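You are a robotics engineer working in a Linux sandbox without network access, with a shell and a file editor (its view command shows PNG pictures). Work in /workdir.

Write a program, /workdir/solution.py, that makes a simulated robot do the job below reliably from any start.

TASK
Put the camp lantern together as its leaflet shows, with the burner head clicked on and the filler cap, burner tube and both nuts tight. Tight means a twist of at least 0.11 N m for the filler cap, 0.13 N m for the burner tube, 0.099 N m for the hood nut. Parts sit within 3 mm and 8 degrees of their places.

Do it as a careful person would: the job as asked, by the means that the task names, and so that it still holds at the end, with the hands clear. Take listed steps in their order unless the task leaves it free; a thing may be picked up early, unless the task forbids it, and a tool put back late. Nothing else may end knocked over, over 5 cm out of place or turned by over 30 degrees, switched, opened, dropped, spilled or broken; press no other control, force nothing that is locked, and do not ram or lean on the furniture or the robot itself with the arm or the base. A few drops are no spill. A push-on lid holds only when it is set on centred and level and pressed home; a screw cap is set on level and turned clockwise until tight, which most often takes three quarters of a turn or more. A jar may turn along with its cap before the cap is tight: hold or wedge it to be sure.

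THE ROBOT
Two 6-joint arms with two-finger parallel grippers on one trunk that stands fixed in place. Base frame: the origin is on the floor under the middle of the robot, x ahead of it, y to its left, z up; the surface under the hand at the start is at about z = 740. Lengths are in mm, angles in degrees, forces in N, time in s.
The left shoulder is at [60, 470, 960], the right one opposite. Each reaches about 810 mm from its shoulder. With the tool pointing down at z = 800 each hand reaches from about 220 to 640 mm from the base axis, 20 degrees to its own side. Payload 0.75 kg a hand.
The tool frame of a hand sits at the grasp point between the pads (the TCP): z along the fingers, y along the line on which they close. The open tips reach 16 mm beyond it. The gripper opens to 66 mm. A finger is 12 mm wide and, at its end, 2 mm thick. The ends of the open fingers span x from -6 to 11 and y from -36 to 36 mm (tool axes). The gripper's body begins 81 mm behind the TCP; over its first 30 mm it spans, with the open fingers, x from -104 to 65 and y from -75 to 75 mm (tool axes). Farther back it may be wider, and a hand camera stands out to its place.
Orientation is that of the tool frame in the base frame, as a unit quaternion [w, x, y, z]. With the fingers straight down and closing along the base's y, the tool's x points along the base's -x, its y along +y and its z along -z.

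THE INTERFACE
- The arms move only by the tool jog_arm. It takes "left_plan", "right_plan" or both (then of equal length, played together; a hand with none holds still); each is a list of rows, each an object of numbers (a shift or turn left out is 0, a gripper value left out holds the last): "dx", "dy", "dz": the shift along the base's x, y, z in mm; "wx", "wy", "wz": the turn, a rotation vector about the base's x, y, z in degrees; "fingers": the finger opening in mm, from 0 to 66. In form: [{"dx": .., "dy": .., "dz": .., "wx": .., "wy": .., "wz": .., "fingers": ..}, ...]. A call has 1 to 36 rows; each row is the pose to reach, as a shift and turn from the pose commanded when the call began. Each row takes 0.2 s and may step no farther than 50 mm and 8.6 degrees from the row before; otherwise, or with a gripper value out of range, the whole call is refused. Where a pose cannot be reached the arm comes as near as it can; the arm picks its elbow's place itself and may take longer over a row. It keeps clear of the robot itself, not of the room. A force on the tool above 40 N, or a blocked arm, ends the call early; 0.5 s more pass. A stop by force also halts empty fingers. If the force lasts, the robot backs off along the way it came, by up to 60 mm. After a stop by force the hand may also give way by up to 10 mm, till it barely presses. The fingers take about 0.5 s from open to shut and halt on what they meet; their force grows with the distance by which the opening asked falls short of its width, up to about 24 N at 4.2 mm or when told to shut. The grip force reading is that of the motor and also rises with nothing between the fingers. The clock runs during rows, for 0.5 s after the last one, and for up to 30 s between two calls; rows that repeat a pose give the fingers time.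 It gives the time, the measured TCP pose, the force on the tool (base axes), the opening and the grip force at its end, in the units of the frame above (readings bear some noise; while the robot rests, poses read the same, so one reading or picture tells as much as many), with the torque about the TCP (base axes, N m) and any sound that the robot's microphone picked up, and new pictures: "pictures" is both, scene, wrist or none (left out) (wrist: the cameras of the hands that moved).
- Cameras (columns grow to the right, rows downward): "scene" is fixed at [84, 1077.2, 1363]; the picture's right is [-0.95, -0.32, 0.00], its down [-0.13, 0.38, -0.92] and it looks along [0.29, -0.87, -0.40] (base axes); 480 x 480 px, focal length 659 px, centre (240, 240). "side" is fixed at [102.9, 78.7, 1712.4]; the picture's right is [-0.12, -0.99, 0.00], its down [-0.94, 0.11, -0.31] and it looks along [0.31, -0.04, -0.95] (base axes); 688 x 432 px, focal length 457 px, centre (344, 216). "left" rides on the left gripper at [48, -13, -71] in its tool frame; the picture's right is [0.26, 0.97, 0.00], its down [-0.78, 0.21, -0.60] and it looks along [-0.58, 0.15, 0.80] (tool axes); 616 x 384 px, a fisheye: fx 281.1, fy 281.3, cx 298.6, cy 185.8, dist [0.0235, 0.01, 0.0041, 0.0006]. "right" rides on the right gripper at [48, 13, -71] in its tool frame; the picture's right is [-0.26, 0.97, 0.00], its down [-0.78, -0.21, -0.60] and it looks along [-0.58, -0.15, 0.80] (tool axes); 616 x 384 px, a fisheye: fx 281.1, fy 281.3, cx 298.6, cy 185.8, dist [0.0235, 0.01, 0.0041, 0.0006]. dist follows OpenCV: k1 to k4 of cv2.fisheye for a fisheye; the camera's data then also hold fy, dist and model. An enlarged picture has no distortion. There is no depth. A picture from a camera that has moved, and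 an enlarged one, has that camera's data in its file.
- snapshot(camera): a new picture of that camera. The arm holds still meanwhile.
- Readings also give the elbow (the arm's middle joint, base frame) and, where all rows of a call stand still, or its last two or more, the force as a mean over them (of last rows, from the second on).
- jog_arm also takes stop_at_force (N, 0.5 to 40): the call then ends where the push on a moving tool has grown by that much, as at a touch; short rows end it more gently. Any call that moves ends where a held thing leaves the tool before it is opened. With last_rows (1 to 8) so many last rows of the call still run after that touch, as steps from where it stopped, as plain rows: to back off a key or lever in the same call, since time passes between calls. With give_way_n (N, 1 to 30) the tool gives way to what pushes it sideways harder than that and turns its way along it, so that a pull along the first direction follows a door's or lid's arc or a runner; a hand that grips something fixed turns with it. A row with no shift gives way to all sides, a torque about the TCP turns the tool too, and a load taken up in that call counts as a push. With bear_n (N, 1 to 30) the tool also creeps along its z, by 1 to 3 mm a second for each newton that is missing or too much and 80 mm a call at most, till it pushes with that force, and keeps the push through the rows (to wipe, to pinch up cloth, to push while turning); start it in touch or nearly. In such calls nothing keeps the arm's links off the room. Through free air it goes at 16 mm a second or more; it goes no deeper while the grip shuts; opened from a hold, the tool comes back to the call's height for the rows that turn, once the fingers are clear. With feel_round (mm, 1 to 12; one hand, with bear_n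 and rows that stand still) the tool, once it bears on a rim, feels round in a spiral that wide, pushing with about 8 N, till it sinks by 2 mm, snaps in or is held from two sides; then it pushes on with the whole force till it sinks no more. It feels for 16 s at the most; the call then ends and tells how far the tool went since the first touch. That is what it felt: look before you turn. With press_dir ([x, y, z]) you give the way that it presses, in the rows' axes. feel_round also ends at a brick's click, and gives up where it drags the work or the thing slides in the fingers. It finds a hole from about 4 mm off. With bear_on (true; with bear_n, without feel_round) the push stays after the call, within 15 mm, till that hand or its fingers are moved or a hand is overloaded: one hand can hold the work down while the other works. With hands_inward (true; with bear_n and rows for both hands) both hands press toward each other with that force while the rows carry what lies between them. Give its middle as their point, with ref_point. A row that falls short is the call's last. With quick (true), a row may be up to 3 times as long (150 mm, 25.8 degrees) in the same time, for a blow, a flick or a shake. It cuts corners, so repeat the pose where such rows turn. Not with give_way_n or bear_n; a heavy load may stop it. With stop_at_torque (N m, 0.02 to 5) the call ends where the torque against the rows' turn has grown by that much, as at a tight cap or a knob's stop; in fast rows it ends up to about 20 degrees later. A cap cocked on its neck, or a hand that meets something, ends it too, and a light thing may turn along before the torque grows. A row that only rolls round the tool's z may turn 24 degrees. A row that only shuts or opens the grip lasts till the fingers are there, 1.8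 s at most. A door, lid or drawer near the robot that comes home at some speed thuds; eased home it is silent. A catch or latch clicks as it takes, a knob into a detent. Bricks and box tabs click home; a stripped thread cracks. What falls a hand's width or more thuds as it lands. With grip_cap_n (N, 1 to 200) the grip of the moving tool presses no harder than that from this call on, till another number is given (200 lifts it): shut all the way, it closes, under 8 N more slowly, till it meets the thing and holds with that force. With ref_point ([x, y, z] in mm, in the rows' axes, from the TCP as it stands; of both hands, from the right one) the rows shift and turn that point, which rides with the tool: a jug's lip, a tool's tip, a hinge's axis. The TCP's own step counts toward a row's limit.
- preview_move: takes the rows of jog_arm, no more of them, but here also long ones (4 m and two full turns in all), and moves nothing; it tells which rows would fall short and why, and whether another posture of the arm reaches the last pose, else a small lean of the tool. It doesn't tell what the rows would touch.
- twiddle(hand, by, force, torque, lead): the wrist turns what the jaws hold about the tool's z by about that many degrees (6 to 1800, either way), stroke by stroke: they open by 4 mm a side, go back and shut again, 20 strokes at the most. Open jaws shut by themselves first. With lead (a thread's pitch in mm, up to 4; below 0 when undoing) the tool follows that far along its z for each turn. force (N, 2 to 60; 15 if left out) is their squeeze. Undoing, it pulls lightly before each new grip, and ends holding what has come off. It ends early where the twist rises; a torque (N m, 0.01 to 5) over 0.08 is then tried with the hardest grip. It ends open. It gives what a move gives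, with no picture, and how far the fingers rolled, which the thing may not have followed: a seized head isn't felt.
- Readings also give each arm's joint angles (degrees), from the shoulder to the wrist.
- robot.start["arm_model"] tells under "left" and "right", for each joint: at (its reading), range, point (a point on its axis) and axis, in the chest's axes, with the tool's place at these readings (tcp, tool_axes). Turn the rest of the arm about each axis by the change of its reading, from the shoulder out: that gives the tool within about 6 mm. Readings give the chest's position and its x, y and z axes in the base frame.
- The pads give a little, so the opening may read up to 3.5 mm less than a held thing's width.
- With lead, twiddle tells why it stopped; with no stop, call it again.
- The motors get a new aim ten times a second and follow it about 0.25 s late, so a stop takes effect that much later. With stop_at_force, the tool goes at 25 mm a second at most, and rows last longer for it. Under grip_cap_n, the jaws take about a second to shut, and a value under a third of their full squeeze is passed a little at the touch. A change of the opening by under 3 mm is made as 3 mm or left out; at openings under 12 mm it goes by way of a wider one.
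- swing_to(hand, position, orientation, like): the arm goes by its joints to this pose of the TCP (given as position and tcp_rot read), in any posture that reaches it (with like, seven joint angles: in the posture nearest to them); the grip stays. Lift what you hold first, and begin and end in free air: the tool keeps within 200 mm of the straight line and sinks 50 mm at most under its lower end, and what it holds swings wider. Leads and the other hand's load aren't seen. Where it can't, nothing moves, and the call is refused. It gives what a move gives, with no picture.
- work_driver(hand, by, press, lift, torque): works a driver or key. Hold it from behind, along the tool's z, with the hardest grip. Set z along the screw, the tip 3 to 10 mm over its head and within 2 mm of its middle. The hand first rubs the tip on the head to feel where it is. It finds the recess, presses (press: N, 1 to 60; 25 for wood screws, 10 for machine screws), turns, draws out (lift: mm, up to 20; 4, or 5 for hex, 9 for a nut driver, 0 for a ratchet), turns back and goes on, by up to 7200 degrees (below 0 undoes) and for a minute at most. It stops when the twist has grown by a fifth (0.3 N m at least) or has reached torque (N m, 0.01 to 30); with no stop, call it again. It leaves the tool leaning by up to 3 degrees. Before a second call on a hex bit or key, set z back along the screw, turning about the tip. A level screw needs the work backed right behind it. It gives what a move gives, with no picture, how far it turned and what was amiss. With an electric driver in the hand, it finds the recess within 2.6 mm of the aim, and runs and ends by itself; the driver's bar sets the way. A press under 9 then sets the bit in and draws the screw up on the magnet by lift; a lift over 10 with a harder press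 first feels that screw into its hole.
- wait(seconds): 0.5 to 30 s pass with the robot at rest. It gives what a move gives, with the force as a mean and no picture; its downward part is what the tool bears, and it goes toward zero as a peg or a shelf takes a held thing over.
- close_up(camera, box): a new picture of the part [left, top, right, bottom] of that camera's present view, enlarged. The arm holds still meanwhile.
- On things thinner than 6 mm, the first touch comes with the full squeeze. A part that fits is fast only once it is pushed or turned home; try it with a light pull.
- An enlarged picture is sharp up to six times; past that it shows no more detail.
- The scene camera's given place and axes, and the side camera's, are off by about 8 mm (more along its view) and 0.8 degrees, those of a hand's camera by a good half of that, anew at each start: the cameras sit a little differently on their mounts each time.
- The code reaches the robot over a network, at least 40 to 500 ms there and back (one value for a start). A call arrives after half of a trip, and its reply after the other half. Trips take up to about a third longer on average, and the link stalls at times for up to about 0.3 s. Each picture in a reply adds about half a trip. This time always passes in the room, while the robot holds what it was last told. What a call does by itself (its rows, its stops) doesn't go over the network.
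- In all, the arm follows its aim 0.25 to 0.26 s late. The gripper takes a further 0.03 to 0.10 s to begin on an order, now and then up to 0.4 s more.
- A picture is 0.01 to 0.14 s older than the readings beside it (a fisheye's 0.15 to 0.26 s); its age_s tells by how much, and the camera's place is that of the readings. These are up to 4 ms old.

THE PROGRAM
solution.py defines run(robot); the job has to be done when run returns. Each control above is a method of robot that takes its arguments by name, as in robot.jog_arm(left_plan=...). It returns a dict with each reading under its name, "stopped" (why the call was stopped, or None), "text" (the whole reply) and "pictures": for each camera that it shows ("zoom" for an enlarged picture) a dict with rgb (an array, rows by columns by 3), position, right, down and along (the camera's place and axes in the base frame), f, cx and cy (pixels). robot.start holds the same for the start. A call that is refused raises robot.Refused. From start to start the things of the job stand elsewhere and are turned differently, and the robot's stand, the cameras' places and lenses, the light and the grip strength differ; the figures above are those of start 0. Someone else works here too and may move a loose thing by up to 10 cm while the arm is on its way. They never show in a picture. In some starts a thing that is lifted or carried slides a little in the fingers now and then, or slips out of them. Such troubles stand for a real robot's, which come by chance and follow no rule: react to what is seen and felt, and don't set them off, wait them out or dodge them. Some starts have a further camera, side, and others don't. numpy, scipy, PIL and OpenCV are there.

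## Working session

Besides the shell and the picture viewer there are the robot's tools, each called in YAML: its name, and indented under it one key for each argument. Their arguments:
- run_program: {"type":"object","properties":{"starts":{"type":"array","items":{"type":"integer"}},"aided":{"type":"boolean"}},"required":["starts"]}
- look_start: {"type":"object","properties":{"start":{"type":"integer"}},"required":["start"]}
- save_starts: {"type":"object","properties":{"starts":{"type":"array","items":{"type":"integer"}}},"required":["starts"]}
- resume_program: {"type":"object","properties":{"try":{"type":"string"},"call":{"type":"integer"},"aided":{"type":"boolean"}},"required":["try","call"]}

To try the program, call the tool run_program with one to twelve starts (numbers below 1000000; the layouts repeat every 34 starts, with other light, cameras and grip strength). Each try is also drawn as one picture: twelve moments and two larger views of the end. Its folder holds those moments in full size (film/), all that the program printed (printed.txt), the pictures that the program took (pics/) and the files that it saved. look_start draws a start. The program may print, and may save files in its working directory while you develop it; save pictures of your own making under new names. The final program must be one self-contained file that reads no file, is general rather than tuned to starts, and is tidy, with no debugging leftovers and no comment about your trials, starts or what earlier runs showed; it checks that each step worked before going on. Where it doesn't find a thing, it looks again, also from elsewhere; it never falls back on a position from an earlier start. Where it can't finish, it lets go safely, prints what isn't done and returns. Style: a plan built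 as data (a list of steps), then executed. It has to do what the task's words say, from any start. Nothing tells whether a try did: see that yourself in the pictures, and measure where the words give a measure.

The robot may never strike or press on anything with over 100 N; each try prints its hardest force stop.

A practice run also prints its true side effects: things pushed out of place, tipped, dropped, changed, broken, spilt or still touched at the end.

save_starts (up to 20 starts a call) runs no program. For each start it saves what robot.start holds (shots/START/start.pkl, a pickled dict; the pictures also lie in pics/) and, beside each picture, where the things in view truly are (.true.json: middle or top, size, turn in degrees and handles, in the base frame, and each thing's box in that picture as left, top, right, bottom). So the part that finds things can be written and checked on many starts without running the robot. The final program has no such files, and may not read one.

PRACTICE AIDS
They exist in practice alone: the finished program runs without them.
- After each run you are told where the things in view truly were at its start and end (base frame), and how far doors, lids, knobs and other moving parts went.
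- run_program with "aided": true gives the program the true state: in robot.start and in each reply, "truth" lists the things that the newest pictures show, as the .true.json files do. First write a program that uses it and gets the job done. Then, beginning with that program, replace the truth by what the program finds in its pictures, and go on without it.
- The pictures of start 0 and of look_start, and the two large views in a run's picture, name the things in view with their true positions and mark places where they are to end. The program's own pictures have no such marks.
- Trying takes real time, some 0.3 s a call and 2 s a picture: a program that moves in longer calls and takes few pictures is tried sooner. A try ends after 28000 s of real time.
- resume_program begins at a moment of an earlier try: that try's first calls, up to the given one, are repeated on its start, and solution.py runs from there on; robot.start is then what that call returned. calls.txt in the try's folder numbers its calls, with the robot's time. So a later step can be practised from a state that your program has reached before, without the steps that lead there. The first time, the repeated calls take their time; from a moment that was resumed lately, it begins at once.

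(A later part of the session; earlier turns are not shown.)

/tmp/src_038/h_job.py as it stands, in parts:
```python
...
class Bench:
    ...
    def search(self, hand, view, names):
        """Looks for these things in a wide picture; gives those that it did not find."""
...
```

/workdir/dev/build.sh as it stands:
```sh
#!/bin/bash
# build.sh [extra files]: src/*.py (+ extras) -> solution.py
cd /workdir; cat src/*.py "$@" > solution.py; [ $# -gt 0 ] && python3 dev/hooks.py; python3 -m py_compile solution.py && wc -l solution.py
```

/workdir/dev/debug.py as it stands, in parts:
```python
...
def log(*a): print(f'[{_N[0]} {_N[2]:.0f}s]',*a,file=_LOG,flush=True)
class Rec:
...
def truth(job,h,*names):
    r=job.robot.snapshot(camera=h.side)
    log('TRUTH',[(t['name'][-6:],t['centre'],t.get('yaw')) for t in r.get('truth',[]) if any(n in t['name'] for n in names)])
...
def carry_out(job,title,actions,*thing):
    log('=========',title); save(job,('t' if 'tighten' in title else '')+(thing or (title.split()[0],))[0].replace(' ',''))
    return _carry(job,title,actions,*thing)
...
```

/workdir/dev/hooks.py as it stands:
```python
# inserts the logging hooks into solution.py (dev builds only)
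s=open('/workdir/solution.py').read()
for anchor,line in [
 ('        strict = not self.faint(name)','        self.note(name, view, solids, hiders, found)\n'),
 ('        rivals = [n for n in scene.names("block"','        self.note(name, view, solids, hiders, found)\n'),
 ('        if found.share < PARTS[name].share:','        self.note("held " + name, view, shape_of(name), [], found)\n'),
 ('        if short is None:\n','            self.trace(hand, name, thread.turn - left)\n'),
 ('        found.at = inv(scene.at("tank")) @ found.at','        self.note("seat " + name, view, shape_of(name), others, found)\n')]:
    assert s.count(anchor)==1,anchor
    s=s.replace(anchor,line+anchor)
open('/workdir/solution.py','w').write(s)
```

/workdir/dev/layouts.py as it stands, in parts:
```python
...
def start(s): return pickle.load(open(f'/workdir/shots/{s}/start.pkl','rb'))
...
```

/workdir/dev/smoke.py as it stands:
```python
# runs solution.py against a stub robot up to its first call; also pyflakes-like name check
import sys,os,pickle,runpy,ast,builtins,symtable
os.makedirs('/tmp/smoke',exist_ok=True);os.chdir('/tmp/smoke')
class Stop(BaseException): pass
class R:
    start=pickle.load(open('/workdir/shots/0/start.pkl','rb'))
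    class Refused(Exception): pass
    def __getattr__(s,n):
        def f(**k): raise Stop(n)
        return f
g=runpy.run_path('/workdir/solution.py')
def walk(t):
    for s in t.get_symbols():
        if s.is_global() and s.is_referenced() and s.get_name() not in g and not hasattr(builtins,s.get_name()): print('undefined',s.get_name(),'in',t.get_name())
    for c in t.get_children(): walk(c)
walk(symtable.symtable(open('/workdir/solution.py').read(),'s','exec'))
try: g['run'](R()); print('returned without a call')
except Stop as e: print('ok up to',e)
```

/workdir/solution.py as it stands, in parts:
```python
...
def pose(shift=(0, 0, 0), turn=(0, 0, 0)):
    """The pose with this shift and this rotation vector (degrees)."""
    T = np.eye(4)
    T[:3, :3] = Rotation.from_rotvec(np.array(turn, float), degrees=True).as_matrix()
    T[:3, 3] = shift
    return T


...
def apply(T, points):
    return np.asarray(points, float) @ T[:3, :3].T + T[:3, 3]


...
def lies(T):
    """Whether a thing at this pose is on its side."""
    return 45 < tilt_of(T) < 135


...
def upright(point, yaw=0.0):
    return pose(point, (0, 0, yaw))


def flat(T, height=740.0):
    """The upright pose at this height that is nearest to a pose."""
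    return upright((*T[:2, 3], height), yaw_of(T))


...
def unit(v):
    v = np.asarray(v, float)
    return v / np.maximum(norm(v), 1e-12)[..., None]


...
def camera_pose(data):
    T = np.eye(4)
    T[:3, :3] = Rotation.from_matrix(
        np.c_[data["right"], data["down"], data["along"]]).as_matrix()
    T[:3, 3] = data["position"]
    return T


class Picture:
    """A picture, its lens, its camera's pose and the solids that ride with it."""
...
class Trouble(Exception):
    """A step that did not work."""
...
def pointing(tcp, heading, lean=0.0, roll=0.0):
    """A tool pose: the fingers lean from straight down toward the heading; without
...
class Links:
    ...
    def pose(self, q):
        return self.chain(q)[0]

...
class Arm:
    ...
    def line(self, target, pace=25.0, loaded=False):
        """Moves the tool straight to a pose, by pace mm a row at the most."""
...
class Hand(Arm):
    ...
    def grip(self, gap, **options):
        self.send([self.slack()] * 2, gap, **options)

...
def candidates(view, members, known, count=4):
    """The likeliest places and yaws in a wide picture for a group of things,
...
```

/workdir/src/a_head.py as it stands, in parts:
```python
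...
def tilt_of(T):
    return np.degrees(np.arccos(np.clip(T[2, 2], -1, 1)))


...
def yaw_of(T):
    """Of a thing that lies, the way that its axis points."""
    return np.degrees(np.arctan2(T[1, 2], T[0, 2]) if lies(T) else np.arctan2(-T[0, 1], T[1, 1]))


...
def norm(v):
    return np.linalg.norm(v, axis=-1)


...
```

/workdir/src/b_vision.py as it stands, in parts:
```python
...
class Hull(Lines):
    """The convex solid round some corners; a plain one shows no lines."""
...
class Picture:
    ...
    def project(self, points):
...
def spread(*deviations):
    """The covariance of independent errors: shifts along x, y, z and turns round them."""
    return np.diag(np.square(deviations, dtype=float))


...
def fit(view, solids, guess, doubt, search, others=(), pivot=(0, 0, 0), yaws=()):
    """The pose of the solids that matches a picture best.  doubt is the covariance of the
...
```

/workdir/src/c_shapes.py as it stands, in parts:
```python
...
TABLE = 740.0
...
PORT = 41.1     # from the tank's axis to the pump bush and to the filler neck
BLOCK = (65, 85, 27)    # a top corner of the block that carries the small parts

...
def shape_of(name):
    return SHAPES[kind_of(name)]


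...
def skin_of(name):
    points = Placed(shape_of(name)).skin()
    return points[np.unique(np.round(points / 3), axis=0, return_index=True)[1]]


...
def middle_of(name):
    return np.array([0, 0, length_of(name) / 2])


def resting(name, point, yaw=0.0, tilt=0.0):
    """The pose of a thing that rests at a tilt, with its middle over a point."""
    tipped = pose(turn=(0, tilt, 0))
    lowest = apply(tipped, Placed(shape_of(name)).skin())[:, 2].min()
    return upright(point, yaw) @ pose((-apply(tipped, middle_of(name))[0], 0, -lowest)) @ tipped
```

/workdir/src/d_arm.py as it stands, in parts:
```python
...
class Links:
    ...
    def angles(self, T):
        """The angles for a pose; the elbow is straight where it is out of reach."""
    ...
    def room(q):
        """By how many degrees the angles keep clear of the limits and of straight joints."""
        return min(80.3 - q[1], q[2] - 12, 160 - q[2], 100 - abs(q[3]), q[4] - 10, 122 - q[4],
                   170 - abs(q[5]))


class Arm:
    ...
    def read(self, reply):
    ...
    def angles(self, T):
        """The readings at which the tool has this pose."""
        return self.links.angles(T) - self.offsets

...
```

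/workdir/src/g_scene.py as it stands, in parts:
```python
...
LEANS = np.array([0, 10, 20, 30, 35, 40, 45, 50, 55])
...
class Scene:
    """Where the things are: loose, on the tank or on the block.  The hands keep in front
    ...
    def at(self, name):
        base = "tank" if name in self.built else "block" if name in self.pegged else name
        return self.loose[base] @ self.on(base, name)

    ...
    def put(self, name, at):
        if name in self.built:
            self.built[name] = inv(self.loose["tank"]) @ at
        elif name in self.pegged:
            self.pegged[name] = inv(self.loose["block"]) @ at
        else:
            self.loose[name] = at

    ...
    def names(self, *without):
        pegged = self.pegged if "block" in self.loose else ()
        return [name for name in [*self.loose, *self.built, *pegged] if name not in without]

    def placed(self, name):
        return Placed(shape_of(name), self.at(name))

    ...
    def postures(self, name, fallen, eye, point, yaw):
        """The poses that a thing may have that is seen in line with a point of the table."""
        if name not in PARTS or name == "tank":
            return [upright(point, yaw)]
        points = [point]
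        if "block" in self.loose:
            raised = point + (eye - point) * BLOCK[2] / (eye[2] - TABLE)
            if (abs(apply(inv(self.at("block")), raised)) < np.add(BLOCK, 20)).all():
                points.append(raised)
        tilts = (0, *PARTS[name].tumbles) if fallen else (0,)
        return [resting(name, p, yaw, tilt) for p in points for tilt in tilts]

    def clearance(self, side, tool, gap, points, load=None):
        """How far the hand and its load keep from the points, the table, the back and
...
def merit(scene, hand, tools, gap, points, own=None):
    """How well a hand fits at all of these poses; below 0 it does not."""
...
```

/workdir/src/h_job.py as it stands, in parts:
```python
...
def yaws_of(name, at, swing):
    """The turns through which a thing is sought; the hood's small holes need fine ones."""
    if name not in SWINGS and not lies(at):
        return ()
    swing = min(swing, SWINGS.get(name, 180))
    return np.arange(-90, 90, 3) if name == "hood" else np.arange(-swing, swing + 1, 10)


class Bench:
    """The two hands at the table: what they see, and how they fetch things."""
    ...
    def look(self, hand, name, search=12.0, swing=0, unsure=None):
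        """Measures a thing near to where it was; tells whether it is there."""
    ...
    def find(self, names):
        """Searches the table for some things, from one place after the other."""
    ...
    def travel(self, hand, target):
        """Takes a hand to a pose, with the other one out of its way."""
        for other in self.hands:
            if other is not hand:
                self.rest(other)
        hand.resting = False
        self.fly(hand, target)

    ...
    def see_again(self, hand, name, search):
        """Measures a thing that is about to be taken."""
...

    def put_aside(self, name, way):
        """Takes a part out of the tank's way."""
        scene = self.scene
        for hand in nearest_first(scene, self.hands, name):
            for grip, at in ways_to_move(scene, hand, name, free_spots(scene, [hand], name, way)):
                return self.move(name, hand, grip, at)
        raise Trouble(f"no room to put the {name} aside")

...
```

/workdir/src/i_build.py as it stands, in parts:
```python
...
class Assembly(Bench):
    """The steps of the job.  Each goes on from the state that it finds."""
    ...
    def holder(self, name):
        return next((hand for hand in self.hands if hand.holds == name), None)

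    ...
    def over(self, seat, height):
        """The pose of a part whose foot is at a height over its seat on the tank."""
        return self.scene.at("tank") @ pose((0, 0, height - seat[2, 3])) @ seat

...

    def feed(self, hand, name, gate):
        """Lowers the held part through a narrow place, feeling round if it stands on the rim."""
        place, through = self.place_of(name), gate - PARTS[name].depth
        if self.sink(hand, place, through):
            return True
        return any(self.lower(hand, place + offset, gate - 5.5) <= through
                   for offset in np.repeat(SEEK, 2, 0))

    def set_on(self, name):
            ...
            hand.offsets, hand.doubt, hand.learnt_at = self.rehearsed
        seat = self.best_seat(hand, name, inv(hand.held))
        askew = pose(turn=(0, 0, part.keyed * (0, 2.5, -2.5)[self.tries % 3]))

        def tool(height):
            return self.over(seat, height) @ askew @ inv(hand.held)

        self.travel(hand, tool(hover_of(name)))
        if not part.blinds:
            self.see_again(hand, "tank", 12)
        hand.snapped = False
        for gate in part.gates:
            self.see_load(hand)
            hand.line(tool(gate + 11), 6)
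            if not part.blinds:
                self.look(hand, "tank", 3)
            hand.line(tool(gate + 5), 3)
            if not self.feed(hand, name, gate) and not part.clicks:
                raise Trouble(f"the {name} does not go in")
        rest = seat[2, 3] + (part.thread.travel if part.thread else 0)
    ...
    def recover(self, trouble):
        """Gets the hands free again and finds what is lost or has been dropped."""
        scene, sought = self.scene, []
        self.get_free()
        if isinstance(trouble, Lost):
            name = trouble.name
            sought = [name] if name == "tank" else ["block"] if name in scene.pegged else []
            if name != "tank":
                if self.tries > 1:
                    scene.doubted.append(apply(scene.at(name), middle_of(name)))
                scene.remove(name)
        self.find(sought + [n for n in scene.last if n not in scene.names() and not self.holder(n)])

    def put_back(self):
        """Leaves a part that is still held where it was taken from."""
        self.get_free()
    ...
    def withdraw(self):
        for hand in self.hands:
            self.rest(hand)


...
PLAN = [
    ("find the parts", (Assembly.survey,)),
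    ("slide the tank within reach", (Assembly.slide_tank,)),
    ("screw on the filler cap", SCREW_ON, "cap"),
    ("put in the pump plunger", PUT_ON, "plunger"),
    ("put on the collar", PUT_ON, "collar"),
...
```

View /workdir/dev/m.png

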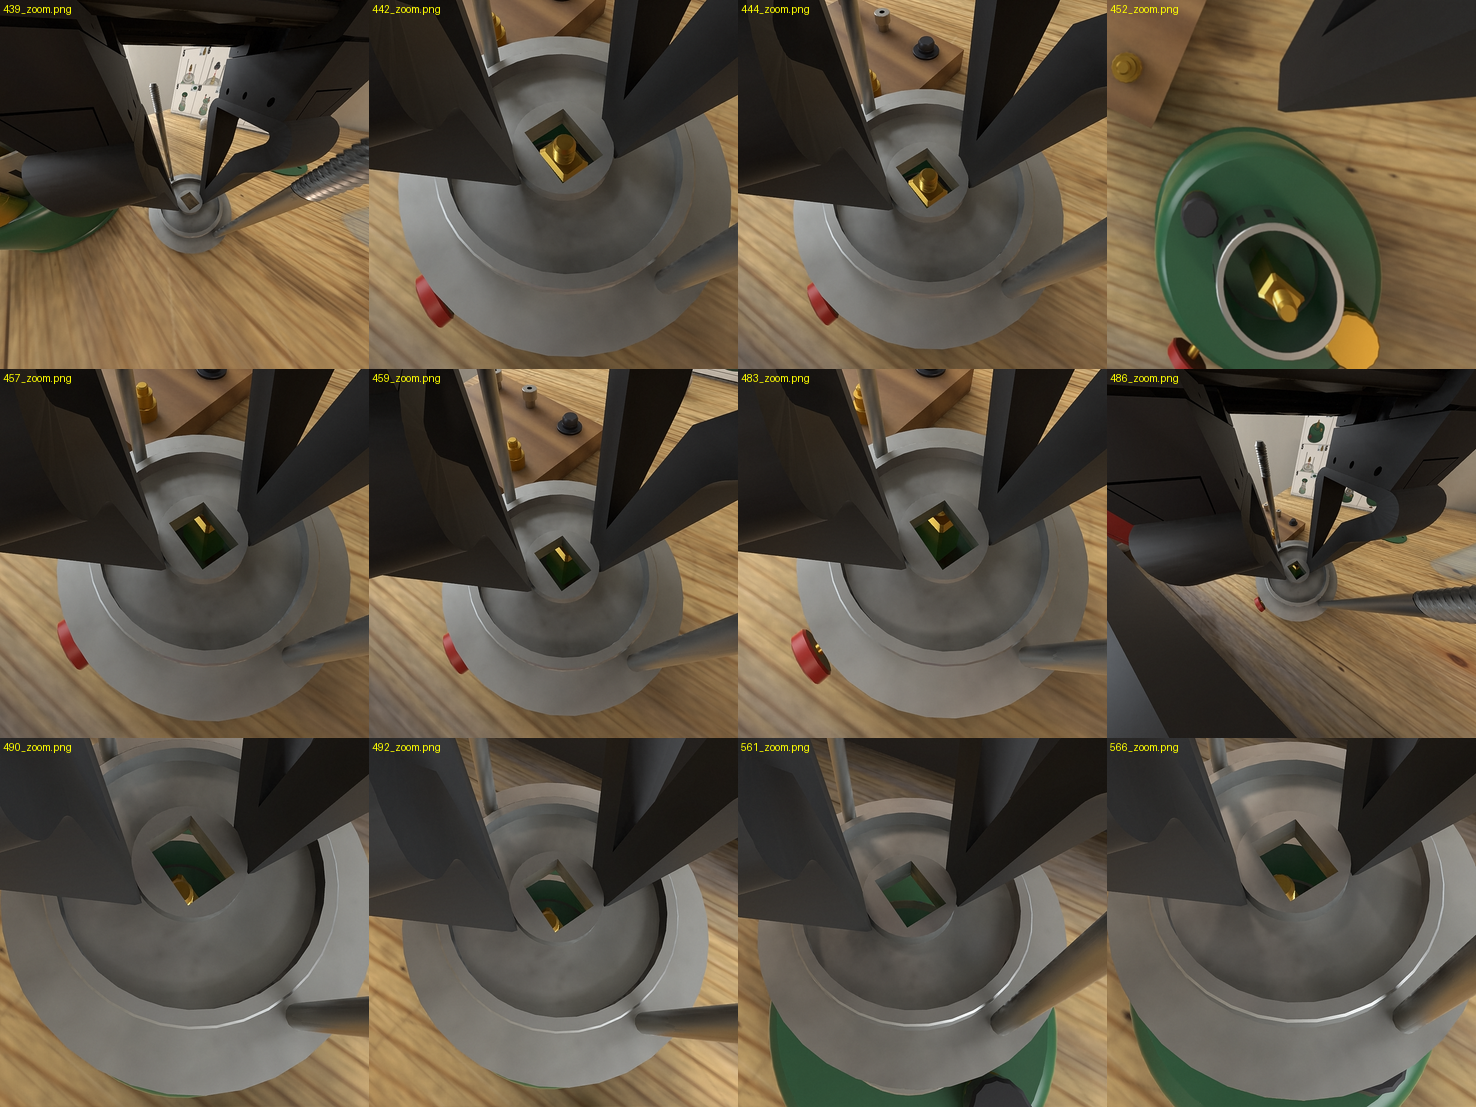

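```bash
cd /workdir; python3 - <<'E'
import re,glob
for d in sorted(glob.glob('runs/04[146]_*')+glob.glob('runs/03[789]_*')):
    try: L=open(d+'/out.txt').read().split('\n')
    except: continue
    sec='';out=[];lean=None
    for l in L:
        if '=====' in l: sec=l
        if 'put on the frame' in sec:
            m=re.search(r'take frame (\w+) lean (\d+)',l)
            if m: out=[m[1],m[2]]
            m=re.search(r'look tank share (\S+) n (\d+) .*step \[(.*?)\]',l)
            if m: st=[float(x) for x in m[3].split()]; out.append(f'{m[1]}/{m[2]}({st[0]:.0f},{st[1]:.0f},{st[5]:.0f})')
            if 'TROUBLE' in l: out.append('T')
    n=sum(1 for l in L[[k for k,l in enumerate(L) if 'put on the frame' in l][0]:([k for k,l in enumerate(L) if '=====' in l and 'tube' in l]+[None])[0]] if '   to ' in l) if out else 0
    if out: print(d[5:],*out,'steps',n)
E
```

```text
037_start100 right 10 0.79/385(8,2,-3) 0.70/342(-0,0,0) 0.77/394(0,0,-0) 0.77/263(-0,1,0) steps 23
037_start101 left 10 0.67/388(1,-4,-0) 0.65/410(0,0,0) 0.66/401(0,-0,0) 0.73/337(-1,-1,-0) steps 20
037_start102 left 20 0.71/277(0,-0,-0) 0.66/288(-0,-0,-0) 0.72/307(-0,0,0) 0.83/160(0,0,-0) steps 17
037_start103 right 0 0.80/358(5,4,0) 0.76/352(-0,0,0) 0.76/336(-0,-0,0) 0.82/297(0,1,0) steps 17
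037_start104 right 10 0.72/348(1,-1,-1) 0.72/351(-0,0,-0) 0.72/355(0,-0,0) 0.78/366(-0,-0,0) steps 19
037_start105 right 10 0.78/264(-5,8,-4) 0.70/314(1,-0,0) 0.73/313(-0,0,-0) 0.80/214(-2,1,-4) steps 32
037_start106 right 10 0.78/264(0,1,-1) 0.76/274(-0,-0,0) 0.76/290(0,0,0) 0.83/240(-0,2,-5) steps 50
037_start108 right 0 0.78/272(2,1,-2) 0.75/313(-0,-0,-0) 0.79/333(0,-0,-0) 0.82/273(0,0,0) steps 20
037_start109 right 0 0.76/234(-1,-1,-1) 0.72/252(0,0,0) 0.74/254(0,0,-0) 0.76/265(-0,-0,0) steps 23
038_start110 right 10 0.74/285(5,-4,-1) 0.76/274(0,1,0) 0.71/300(0,-0,-0) 0.79/270(1,-0,-5) steps 41
038_start111 right 10 0.75/305(6,1,-1) 0.74/324(-0,0,0) 0.73/352(0,-0,-0) 0.78/321(-0,-0,0) steps 23
038_start112 right 10 0.71/302(-7,-2,-5) 0.70/327(-0,0,0) 0.74/318(-0,-0,0) 0.81/296(1,-0,-6) steps 45
038_start113 right 10 0.72/212(-0,-10,5) 0.72/205(-0,0,0) 0.76/235(0,-0,-0) 0.82/249(-0,0,0) steps 20
038_start114 right 20 0.69/102(-4,5,-1) 0.75/111(0,1,-0) 0.77/116(-0,-0,1) 0.80/132(-0,-1,0) steps 26
038_start115 right 10 0.80/387(6,6,1) 0.76/393(0,-0,-0) 0.76/384(0,-0,-0) 0.83/310(-0,0,0) steps 19
038_start116 right 0 0.82/309(11,5,3) 0.75/433(0,-0,-0) 0.77/457(-0,0,-0) 0.81/337(0,0,-0) steps 19
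038_start117 right 0 0.76/252(1,-1,-1) 0.73/274(-0,0,0) 0.74/273(0,0,-0) 0.78/259(-0,-0,-0) steps 20
038_start119 right 10 0.84/339(14,2,1) 0.73/293(0,0,-0) 0.77/326(0,0,-0) 0.84/304(-0,1,-2) steps 20
038_start120 right 0 0.79/338(-2,0,3) 0.75/371(0,0,-0) 0.73/359(-0,0,0) 0.81/293(0,0,-0) steps 31
038_start121 right 0 0.41/151(9,24,-24) 0.78/322(-21,3,0) 0.74/344(0,0,-0) 0.76/334(0,-0,0) 0.81/296(-0,0,-0) steps 17
041_start138 right 10 0.80/400(1,-1,0) 0.74/368(-0,0,0) 0.78/406(0,0,-0) 0.83/348(-0,0,-0) steps 16
041_start139 right 10 0.70/286(-5,1,-0) 0.70/314(0,-0,-0) 0.69/358(0,0,0) 0.75/260(-1,0,-0) steps 19
041_start141 left 20 0.65/334(1,0,-1) 0.60/339(0,-0,0) 0.68/359(0,0,-0) 0.73/203(0,0,0) steps 16
041_start142 right 0 0.81/291(1,2,-1) 0.73/325(-0,0,0) 0.72/321(-0,-0,-0) 0.82/296(1,0,0) steps 28
041_start143 right 10 0.79/285(-2,2,-2) 0.78/279(-1,0,0) 0.75/365(1,-0,-0) 0.83/327(0,0,-0) steps 22
041_start144 right 10 0.82/446(6,-3,0) 0.74/500(0,-0,0) 0.80/453(0,0,-0) 0.82/374(0,0,-1) steps 32
041_start145 right 10 0.76/408(7,-0,1) 0.75/345(0,-0,0) 0.78/383(-0,0,0) 0.82/335(0,-0,-1) steps 20
041_start146 right 10 0.73/341(-4,-3,-3) 0.77/439(-0,-0,0) 0.76/376(-0,0,-0) 0.82/370(-0,-0,-0) steps 13
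041_start147 right 10 0.66/501(-2,-6,3) 0.60/521(-0,0,-0) 0.71/467(-0,1,0) 0.81/369(-0,-1,0) steps 18
041_start148 right 0 0.79/298(1,-3,-0) 0.74/306(0,0,0) 0.73/306(0,-0,-0) 0.82/258(-1,-0,-0) steps 24
041_start149 right 10 0.82/404(7,4,2) 0.78/374(0,-0,-0) 0.80/402(0,0,0) 0.83/347(-0,-0,0) steps 19
044_start160 left 35 0.72/358(-2,-3,5) 0.74/242(0,0,-2) 0.78/201(-0,-0,0) 0.90/84(1,1,-1) steps 18
044_start161 right 0 0.84/242(11,4,0) 0.72/409(0,0,0) 0.73/404(-0,-0,0) 0.80/328(-0,0,0) steps 20
044_start162 left 10 0.56/352(0,-0,-0) 0.66/409(-1,0,0) 0.64/351(0,-0,0) 0.69/346(-0,0,0) steps 28
044_start163 right 10 0.81/298(-8,5,-1) 0.77/307(-0,0,0) 0.77/364(0,-0,-0) 0.81/272(0,0,-0) steps 21
044_start164 right 20 0.74/451(17,1,3) 0.77/436(-0,0,0) 0.74/415(0,-0,-0) 0.86/349(-0,0,-0) steps 20
044_start165 right 10 0.80/351(7,4,-1) 0.77/305(-0,0,0) 0.75/296(-0,-0,-0) 0.83/257(0,0,-0) steps 18
044_start166 right 10 0.81/406(5,3,1) 0.81/436(0,0,-0) 0.80/419(0,-0,0) 0.83/379(-0,1,-3) steps 20
044_start167 right 0 0.77/284(-7,6,-1) 0.71/311(-0,-0,0) 0.74/306(0,0,-0) 0.79/283(-0,-0,-0) steps 21
044_start168 right 20 0.75/314(9,-2,1) 0.74/350(-0,0,0) 0.78/323(0,0,-0) 0.85/214(0,-0,0) steps 26
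044_start169 left 10 0.69/223(-1,-2,-1) 0.68/239(-0,0,0) 0.67/266(1,-0,-0) 0.77/214(-0,0,0) steps 17
044_start170 left 20 0.81/126(2,2,-0) 0.77/147(-0,1,0) 0.86/153(-0,-1,-0) 0.89/170(0,0,-0) steps 22
044_start171 right 0 0.82/379(7,3,0) 0.79/474(-0,0,0) 0.79/450(0,-0,-0) 0.82/306(0,0,0) steps 14
046_start0 left 20 0.75/269(1,3,-1) 0.69/279(-0,0,0) 0.69/285(-0,-0,0) 0.86/232(2,0,0) steps 19
046_start101 right 10 0.66/215(-12,1,-0) 0.74/228(1,0,-0) 0.73/234(-0,-0,-0) 0.84/287(0,0,-0) steps 26
046_start103 right 0 0.79/341(3,4,-1) 0.76/355(-0,0,0) 0.74/350(-0,0,0) 0.80/288(0,1,-0) steps 16
046_start108 right 0 0.81/255(0,2,-1) 0.72/316(-0,0,0) 0.74/296(0,0,-0) 0.81/273(-0,-0,0) steps 21
046_start112 right 10 0.72/220(-5,-3,-3) 0.77/241(0,-0,-0) 0.76/271(-0,-0,-0) 0.83/258(0,-0,-5) steps 39
046_start175 left 20 0.63/229(1,-1,-0) 0.64/234(0,-0,-0) 0.66/255(0,0,0) 0.67/166(-1,-0,0) steps 24
046_start24 left 35 0.68/401(-1,-2,5) 0.75/319(0,0,-4) 0.67/220(-0,-0,-0) 0.84/96(1,-0,-1) steps 17
046_start26 left 20 0.74/202(-2,-0,-1) 0.68/198(0,0,-0) 0.79/216(-1,0,0) 0.79/203(0,0,0) steps 24
```

```bash
cd /workdir; python3 - <<'E'
def sub(f,a,b):
    s=open(f).read(); assert s.count(a)==1,(f,a); open(f,'w').write(s.replace(a,b))
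sub('src/g_scene.py','''            return [upright(point, yaw)]
        points = [point]
''','''            return [upright(point, yaw)]
        if name == "frame" and fallen:
            plate = point + (eye - point) * 36 / (eye[2] - TABLE)
            lying = [resting(name, point, turn, ON_RODS) for turn in range(0, 360, 60)]
            return [upright(point, yaw), *(pose((*(plate - at[:3, 3])[:2], 0)) @ at for at in lying)]
        points = [point]
''')
sub('src/c_shapes.py','''BLOCK = (65, 85, 27) ''','''ON_RODS = 116.6     # the tilt of a frame that has fallen over onto its rods
BLOCK = (65, 85, 27) ''')
sub('src/h_job.py','''    def put_aside(self, name, way):
''','''    def tip_up(self, name):
        """Tips the fallen frame back onto its plate: the shut fingers reach down between
        its rods and push the top of the plate over."""
        scene, points = self.scene, self.scene.points(name)

        def stroke(heading, lean):
            return [flat(scene.at(name)) @ pointing(tips, heading, lean) @ pose((0, 0, -16))
                    for tips in ((52, 0, 110), (52, 0, 52), (-50, 0, 66), (-50, 0, 120))]

        value, hand, *way = max(((merit(scene, hand, stroke(*way), 0, points) - way[1] / 4, hand, *way)
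                                 for hand in self.hands
                                 for way in itertools.product(range(0, 360, 15), LEANS[:6])),
                                key=lambda choice: choice[0])
        if value < 0:
            raise Trouble(f"no hand can tip the {name} up")
        hand.grip(66)
        self.travel(hand, stroke(*way)[0])
        self.see_again(hand, name, 20)
        hand.grip(0)
        for tool in stroke(*way):
            hand.line(tool, 8)
        scene.put(name, flat(scene.at(name)) @ pose((-63, 0, 0)))
        hand.grip(66)
        self.see_again(hand, name, 20)

    def put_aside(self, name, way):
''')
sub('src/i_build.py','''        self.find(sought + [n for n in scene.last if n not in scene.names() and not self.holder(n)])
''','''        self.find(sought + [n for n in scene.last if n not in scene.names() and not self.holder(n)])
        if "frame" in scene.loose and lies(scene.at("frame")):
            self.tip_up("frame")
''')
sub('src/i_build.py','''        if not part.blinds:
            self.see_again(hand, "tank", 12)
        hand.snapped = False
''','''        if name == "frame":
            self.see_past(hand)
        elif not part.blinds:
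            self.see_again(hand, "tank", 12)
        hand.snapped = False
''')
sub('src/i_build.py','''    def feed(self, hand, name, gate):
''','''    def see_past(self, hand):
        """Measures the tank; if the held part hides it, with that part held aside."""
        if not self.look(hand, "tank", 12, swing=10):
            self.travel(hand, pose(-40 * unit(hand.tool[:3, 0] * (1, 1, 0))) @ hand.tool)
            self.see_again(hand, "tank", 25)

    def feed(self, hand, name, gate):
''')
E
dev/build.sh; cat > dev/ly.py <<'E'
import sys,glob,json,time; sys.path.insert(0,'/workdir')
from solution import *
from PIL import Image
np.set_printoptions(suppress=True,precision=1,linewidth=200)
d='/workdir/runs/047_start189/pics/'
fs=sorted((f for f in glob.glob(d+'*.png')),key=lambda f:int(f.split('/')[-1].split('_')[0]))
def load(f):
    j=json.load(open(f[:-3]+'json')); j['rgb']=np.array(Image.open(f).convert('RGB')); return Picture(j,camera_pose(j))
wide=[f for f in fs if 'zoom' not in f and int(f.split('/')[-1].split('_')[0])>500][:14]
sc=Scene(); sc.put('tank',upright((278,26,740),-37)); sc.put('block',upright((410,139,740),2)); sc.put('mantle',upright((640,172,740))); sc.put('globe',upright((556,-136,740))); sc.put('hood',upright((665,-200,740)))
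known=[apply(sc.at(n),skin_of(n)) for n in sc.names('block')]
for f in wide:
    v=load(f); c=list(candidates(v,{'frame':np.zeros(3)},known))
    print(f[-13:],v.eye,[ (p+(v.eye-p)*36/(v.eye[2]-740))[:2].round().tolist() for p,_ in c])
print(*wide[:6])
E
python3 dev/ly.py
```

```text
2084 solution.py
/592_left.png [ 374.5  102.5 1039. ] [[529.0, -38.0], [489.0, 360.0], [412.0, 287.0], [557.0, 338.0]]
599_right.png [ 386.9 -108.  1057.2] [[376.0, 134.0], [385.0, 85.0], [423.0, -238.0], [638.0, -123.0]]
/611_left.png [ 439.5   91.6 1035.2] [[539.0, 343.0], [490.0, 338.0], [594.0, 332.0], [714.0, 40.0]]
625_right.png [ 449.1  -96.  1056.7] [[740.0, -142.0], [645.0, -155.0], [443.0, -252.0], [417.0, -22.0]]
/638_left.png [ 286.8   39.8 1039.6] [[415.0, -19.0], [444.0, 330.0], [382.0, -220.0], [378.0, -50.0]]
652_right.png [ 296.9  -40.9 1051.7] [[397.0, -7.0], [233.0, 108.0], [216.0, 185.0], [443.0, 6.0]]
/667_left.png [ 430.8  283.9 1045.8] [[512.0, 20.0], [525.0, 371.0], [730.0, 197.0], [717.0, 18.0]]
677_right.png [ 437.9 -286.4 1051.5] [[641.0, -179.0], [736.0, -148.0], [595.0, -358.0], [546.0, 104.0]]
/693_left.png [ 377.2  270.2 1051.7] [[497.0, 365.0], [404.0, 80.0], [342.0, 232.0], [546.0, 358.0]]
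702_right.png [ 384.6 -274.4 1055.6] [[474.0, -368.0], [425.0, 4.0], [206.0, -124.0]]
/716_left.png [392.7 101.5 990.2] [[508.0, 327.0], [709.0, 256.0], [645.0, -22.0], [613.0, -82.0]]
723_right.png [ 402.9 -101.1 1007.8] [[721.0, -135.0], [714.0, -230.0], [615.0, 190.0], [638.0, -124.0]]
/734_left.png [ 295.4  188.9 1011.2] [[416.0, -20.0], [477.0, 333.0], [432.0, 355.0], [557.0, 84.0]]
748_right.png [ 303.5 -182.  1023.1] [[440.0, -4.0], [706.0, -141.0], [595.0, -331.0], [436.0, 82.0]]
/workdir/runs/047_start189/pics/592_left.png /workdir/runs/047_start189/pics/599_right.png /workdir/runs/047_start189/pics/611_left.png /workdir/runs/047_start189/pics/625_right.png /workdir/runs/047_start189/pics/638_left.png /workdir/runs/047_start189/pics/652_right.png
```

```bash
cd /workdir; cat >> dev/ly.py <<'E'
num=lambda f:int(f.split('/')[-1].split('_')[0])
ims=[]
for f in wide[:8]:
    v=load(f); c=list(candidates(v,{'frame':np.zeros(3)},known))
    zs=[]
    for g in fs[fs.index(f)+1:]:
        if 'zoom' not in g: break
        zs.append(load(g))
    for p,y in c:
        G=sc.postures('frame',True,v.eye,p,y); ctr=apply(G[0],(0,0,42))
        if not zs: continue
        z=min(zs,key=lambda z:norm(z.project(ctr)-308))
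        if norm(z.project(ctr)-308)>90: continue
        t=time.time(); R=[]
        for at in G:
            yaws=yaws_of('frame',at,180)
            r=fit(z,shape_of('frame'),at,spread(60,60,4,2,2,180),25,[sc.placed(n) for n in sc.names()],middle_of('frame'),yaws)
            R.append((min(r.share,r.worst+.15)*(r.count>=80),r))
        m,r=max(R,key=lambda r:r[0])
        print(num(f),p[:2],'%.1fs'%(time.time()-t),[round(x[0],2) for x in R],apply(r.at,middle_of('frame')),round(yaw_of(r.at)),round(tilt_of(r.at)))
E
python3 dev/ly.py | tail -n +16
```

```text
611 [552.5 377.5] 9.1s [np.float64(0.35), np.float64(0.43), np.float64(0.41), np.float64(0.33), np.float64(0.32), np.float64(0.4), np.float64(0.31)] [575.4 331.1 760.6] 81 116
611 [615. 365.] 10.3s [np.float64(0.32), np.float64(0.32), np.float64(0.45), np.float64(0.49), np.float64(0.39), np.float64(0.32), np.float64(0.38)] [575.8 332.9 757.7] 77 116
625 [ 777.5 -147.5] 7.1s [np.float64(0.3), np.float64(0.43), np.float64(0.37), np.float64(0.34), np.float64(0.27), np.float64(0.29), np.float64(0.3)] [ 810.7 -147.8  764.9] -17 117
638 [432.5 -27.5] 10.2s [np.float64(0.19), np.float64(0.76), np.float64(0.23), np.float64(0.24), np.float64(0.26), np.float64(0.49), np.float64(0.75)] [442.  -41.5 755.6] -39 116
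652 [410.   -2.5] 9.7s [np.float64(0.17), np.float64(0.74), np.float64(0.21), np.float64(0.23), np.float64(0.23), np.float64(0.21), np.float64(0.73)] [422.6 -26.8 755. ] -37 120
652 [225.  127.5] 6.8s [np.float64(0.24), np.float64(0.34), np.float64(0.33), np.float64(0.3), np.float64(0.3), np.float64(0.32), np.float64(0.38)] [255.4  62.8 762.4] 19 117
652 [462.5  12.5] 9.9s [np.float64(0.15), np.float64(0.25), np.float64(0.26), np.float64(0.23), np.float64(0.24), np.float64(0.64), np.float64(0.23)] [417.  -30.2 766.9] -38 119
667 [537.5 382.5] 8.5s [np.float64(0.31), np.float64(0.38), np.float64(0.44), np.float64(0.29), np.float64(0.29), np.float64(0.5), np.float64(0.38)] [545.6 305.6 761.3] 175 118
667 [770. 185.] 10.0s [np.float64(0.3), np.float64(0.41), np.float64(0.28), np.float64(0.27), np.float64(0.27), np.float64(0.41), np.float64(0.32)] [765.9 168.  758. ] -59 120
677 [ 667.5 -165. ] 10.0s [np.float64(0.21), np.float64(0.45), np.float64(0.46), np.float64(0.31), np.float64(0.26), np.float64(0.25), np.float64(0.4)] [ 659.3 -174.7  762.4] 28 118
677 [ 775. -130.] 8.9s [np.float64(0.25), np.float64(0.39), np.float64(0.39), np.float64(0.41), np.float64(0.31), np.float64(0.29), np.float64(0.32)] [765.6 -83.8 762.5] 60 116
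```

```bash
cd /workdir; cat > dev/t_lie.py <<'E'

# ---- dev: the frame laid on its rods, and the tank hidden by it
import zlib as _zl
_S={'dropped':False,'hide':False}
_past=Assembly.see_past
def _past2(s,h):
    if _S['hide']:
        old=s.look
        def once(*a,**k):
            del s.look; log('HIDDEN'); return False
        s.look=once
    _past(s,h)
Assembly.see_past=_past2
_tip=Bench.tip_up
def _tip2(s,n):
    log('TIP UP from',apply(s.scene.at(n),middle_of(n)),yaw_of(s.scene.at(n)))
    try: _tip(s,n)
    finally: truth(s,min(s.hands,key=lambda h:h.resting),'frame')
Bench.tip_up=_tip2
def lay(job,name):
    if _S['dropped']: return
    _S['dropped']=True
    rng=_RNG; sc=job.scene; hand=job.holder(name); pts=sc.points(); load=Hull(apply(hand.held,skin_of(name)),True); src=sc.last[name][:3,3]
    lean0=tilt_of(hand.held@pose(turn=(180,0,0)))
    for k in range(6000):
        p=src+rng.normal(0,30+k/60,3); p[2]=TABLE+rng.uniform(75,110)
        T=pointing((0,0,0),rng.uniform(-130,130),rng.uniform(70,120),rng.choice([0,180,90,-90])); T[:3,3]=p-(T@hand.held)[:3,3]
        if not 98<tilt_of(T@hand.held)<118 or p[0]<300 or hand.links.room(hand.angles(T))<6: continue
        if sc.clearance(hand.side,T,66,pts,load)>12 and norm(pts[:,:2]-p[:2]).min()>75: break
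    else: log('NO DROP'); return
    job.travel(hand,T); hand.grip(66); hand.line(pose((0,0,30))@hand.tool@pose((0,0,-50))); hand.grip(0)
    log('DROP',p); truth(job,hand,'frame')
    raise Trouble('injected drop')
def run(robot):
    global _RNG
    _RNG=np.random.default_rng(_zl.crc32(np.asarray(robot.start['pictures']['left']['rgb']).tobytes()))
    natural=norm(np.subtract(robot.start['pictures']['left']['position'],POS184))<0.3
    robot=Rec(robot)
    try:
        job=Assembly(robot); _S['dropped']=natural; _S['hide']=not natural
        for step in PLAN[:2]+PLAN[4:5]: carry_out(job,*step)
        carry_out(job,'frame',(Assembly.fetch,lay,Assembly.set_on,Assembly.check),'frame')
        job.withdraw()
    except Exception: log(_tb.format_exc()); print(_tb.format_exc()[-300:])
    finally: log('END')
E
python3 - <<'E'
import json
p=json.load(open('/workdir/runs/047_start184/pics/000_left.json'))['position']
open('/workdir/dev/t_lie.py','a').write(f'POS184={p}\n')
E
dev/build.sh dev/debug.py dev/t_lie.py && python3 dev/smoke.py | tail -7; cat dev/p2.py | head -40
```

```text
2255 solution.py
undefined count in top
undefined k in top
undefined BLOB in run
undefined FIRST in run
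undefined LAST in run
undefined _RNG in lay
ok up to jog_arm
from s1 import *
import time
class R: pass
class Dry(Assembly):
    def move(s,name,hand,grip,at): s.out+=f' MOVE {name}:{hand.side[0]}{lean_of(grip):.0f}{"e"*int(endwise(grip))}->{at[:2,3].astype(int)}t{tilt_of(at):.0f}'; s.scene.remove(name); s.scene.put(name,at)
def mk(s,noise,rng):
    r=R();r.start=start(s);j=Dry(r);sc=j.scene;j.out=''
    for n,a in true_poses(truth(s)):
        if n=='tank' or n in('block','collar','frame','mantle','globe','hood'): sc.loose[n]=pose((*rng.normal(0,noise,2),0))@a
    for h in j.hands: h.offsets=rng.normal(0,noise/6,6)*(.3,.3,.5,1,.5,1)
    sc.back=sc.points()[:,0].max()+15
    return j
def one(a):
    s,noise,seed=a;rng=np.random.default_rng(seed*100+s)
    t=time.time();j=mk(s,noise,rng);sc,H=j.scene,j.hands
    try:
        way,TURN,block=tank_way(sc,*H)
        j.out=f"{s} T{way[-1].astype(int)}{TURN:.0f}"
        for n in block: j.put_aside(n,way)
        if not any(ways_to_take(sc,h,'tank') for h in H): j.out+=' TANK NONE'
        sc.loose['tank']=upright((*way[-1],740),TURN)
        for n in list(PARTS)[1:]:
            b=j.bring_near(n)
            ln=lean_of(b[1]);v=max(v for v,_ in ways_to_seat(sc,b[0],n,b[1]))
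            if ln>42 or v<18: j.out+=f" {n}:{b[0].side[0]}{ln:.0f}"+(f'({v:.0f})' if v<18 else '')
            sc.remove(n); sc.built[n]=pose(PARTS[n].seat)
    except Trouble as e: j.out+=f' FAIL {e}'
    return j.out+' %.0fs'%(time.time()-t)
if __name__=='__main__':
  from multiprocessing import Pool
  for o in Pool(2).imap(one,[(s,float(sys.argv[1]),int(sys.argv[2])) for s in [int(a) for a in sys.argv[3:]] or range(34)]): print(o,flush=True)
```

```bash
cd /workdir && ls && ls runs | tail -5 && cat dev/t_lie.py && cat dev/build.sh && python3 dev/smoke.py
```

```text
__pycache__
dev
pics
runs
shots
solution.py
src
start0
047_start191
047_start192
047_start193
047_start194
047_start195

# ---- dev: the frame laid on its rods, and the tank hidden by it
import zlib as _zl
_S={'dropped':False,'hide':False}
_past=Assembly.see_past
def _past2(s,h):
    if _S['hide']:
        old=s.look
        def once(*a,**k):
            del s.look; log('HIDDEN'); return False
        s.look=once
    _past(s,h)
Assembly.see_past=_past2
_tip=Bench.tip_up
def _tip2(s,n):
    log('TIP UP from',apply(s.scene.at(n),middle_of(n)),yaw_of(s.scene.at(n)))
    try: _tip(s,n)
    finally: truth(s,min(s.hands,key=lambda h:h.resting),'frame')
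Bench.tip_up=_tip2
def lay(job,name):
    if _S['dropped']: return
    _S['dropped']=True
    rng=_RNG; sc=job.scene; hand=job.holder(name); pts=sc.points(); load=Hull(apply(hand.held,skin_of(name)),True); src=sc.last[name][:3,3]
    lean0=tilt_of(hand.held@pose(turn=(180,0,0)))
    for k in range(6000):
        p=src+rng.normal(0,30+k/60,3); p[2]=TABLE+rng.uniform(75,110)
        T=pointing((0,0,0),rng.uniform(-130,130),rng.uniform(70,120),rng.choice([0,180,90,-90])); T[:3,3]=p-(T@hand.held)[:3,3]
        if not 98<tilt_of(T@hand.held)<118 or p[0]<300 or hand.links.room(hand.angles(T))<6: continue
        if sc.clearance(hand.side,T,66,pts,load)>12 and norm(pts[:,:2]-p[:2]).min()>75: break
    else: log('NO DROP'); return
    job.travel(hand,T); hand.grip(66); hand.line(pose((0,0,30))@hand.tool@pose((0,0,-50))); hand.grip(0)
    log('DROP',p); truth(job,hand,'frame')
    raise Trouble('injected drop')
def run(robot):
    global _RNG
    _RNG=np.random.default_rng(_zl.crc32(np.asarray(robot.start['pictures']['left']['rgb']).tobytes()))
    natural=norm(np.subtract(robot.start['pictures']['left']['position'],POS184))<0.3
    robot=Rec(robot)
    try:
        job=Assembly(robot); _S['dropped']=natural; _S['hide']=not natural
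        for step in PLAN[:2]+PLAN[4:5]: carry_out(job,*step)
        carry_out(job,'frame',(Assembly.fetch,lay,Assembly.set_on,Assembly.check),'frame')
        job.withdraw()
    except Exception: log(_tb.format_exc()); print(_tb.format_exc()[-300:])
    finally: log('END')
POS184=[317.8, 191.6, 1113.0]
#!/bin/bash
# build.sh [extra files]: src/*.py (+ extras) -> solution.py
cd /workdir; cat src/*.py "$@" > solution.py; [ $# -gt 0 ] && python3 dev/hooks.py; python3 -m py_compile solution.py && wc -l solution.py
undefined radius in top
undefined count in top
undefined k in top
undefined BLOB in run
undefined FIRST in run
undefined LAST in run
undefined _RNG in lay
ok up to jog_arm
```

```bash
cd /workdir && diff <(cat dev/sol_047.py.txt) <(cat src/a_head.py src/b_vision.py src/c_shapes.py src/d_arm.py src/e_hand.py src/f_search.py src/g_scene.py src/h_job.py src/i_build.py) | head -200
```

```text
487a488
> ON_RODS = 116.6     # the tilt of a frame that has fallen over onto its rods
1133a1135,1138
>         if name == "frame" and fallen:
>             plate = point + (eye - point) * 36 / (eye[2] - TABLE)
>             lying = [resting(name, point, turn, ON_RODS) for turn in range(0, 360, 60)]
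>             return [upright(point, yaw), *(pose((*(plate - at[:3, 3])[:2], 0)) @ at for at in lying)]
1684a1690,1714
>     def tip_up(self, name):
>         """Tips the fallen frame back onto its plate: the shut fingers reach down between
>         its rods and push the top of the plate over."""
>         scene, points = self.scene, self.scene.points(name)
> 
>         def stroke(heading, lean):
>             return [flat(scene.at(name)) @ pointing(tips, heading, lean) @ pose((0, 0, -16))
>                     for tips in ((52, 0, 110), (52, 0, 52), (-50, 0, 66), (-50, 0, 120))]
> 
>         value, hand, *way = max(((merit(scene, hand, stroke(*way), 0, points) - way[1] / 4, hand, *way)
>                                  for hand in self.hands
>                                  for way in itertools.product(range(0, 360, 15), LEANS[:6])),
>                                 key=lambda choice: choice[0])
>         if value < 0:
>             raise Trouble(f"no hand can tip the {name} up")
>         hand.grip(66)
>         self.travel(hand, stroke(*way)[0])
>         self.see_again(hand, name, 20)
>         hand.grip(0)
>         for tool in stroke(*way):
>             hand.line(tool, 8)
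>         scene.put(name, flat(scene.at(name)) @ pose((-63, 0, 0)))
>         hand.grip(66)
>         self.see_again(hand, name, 20)
> 
1804a1835,1840
>     def see_past(self, hand):
>         """Measures the tank; if the held part hides it, with that part held aside."""
>         if not self.look(hand, "tank", 12, swing=10):
>             self.travel(hand, pose(-40 * unit(hand.tool[:3, 0] * (1, 1, 0))) @ hand.tool)
>             self.see_again(hand, "tank", 25)
> 
1827c1863,1865
<         if not part.blinds:
---
>         if name == "frame":
>             self.see_past(hand)
>         elif not part.blinds:
1978a2017,2018
>         if "frame" in scene.loose and lies(scene.at("frame")):
>             self.tip_up("frame")
```

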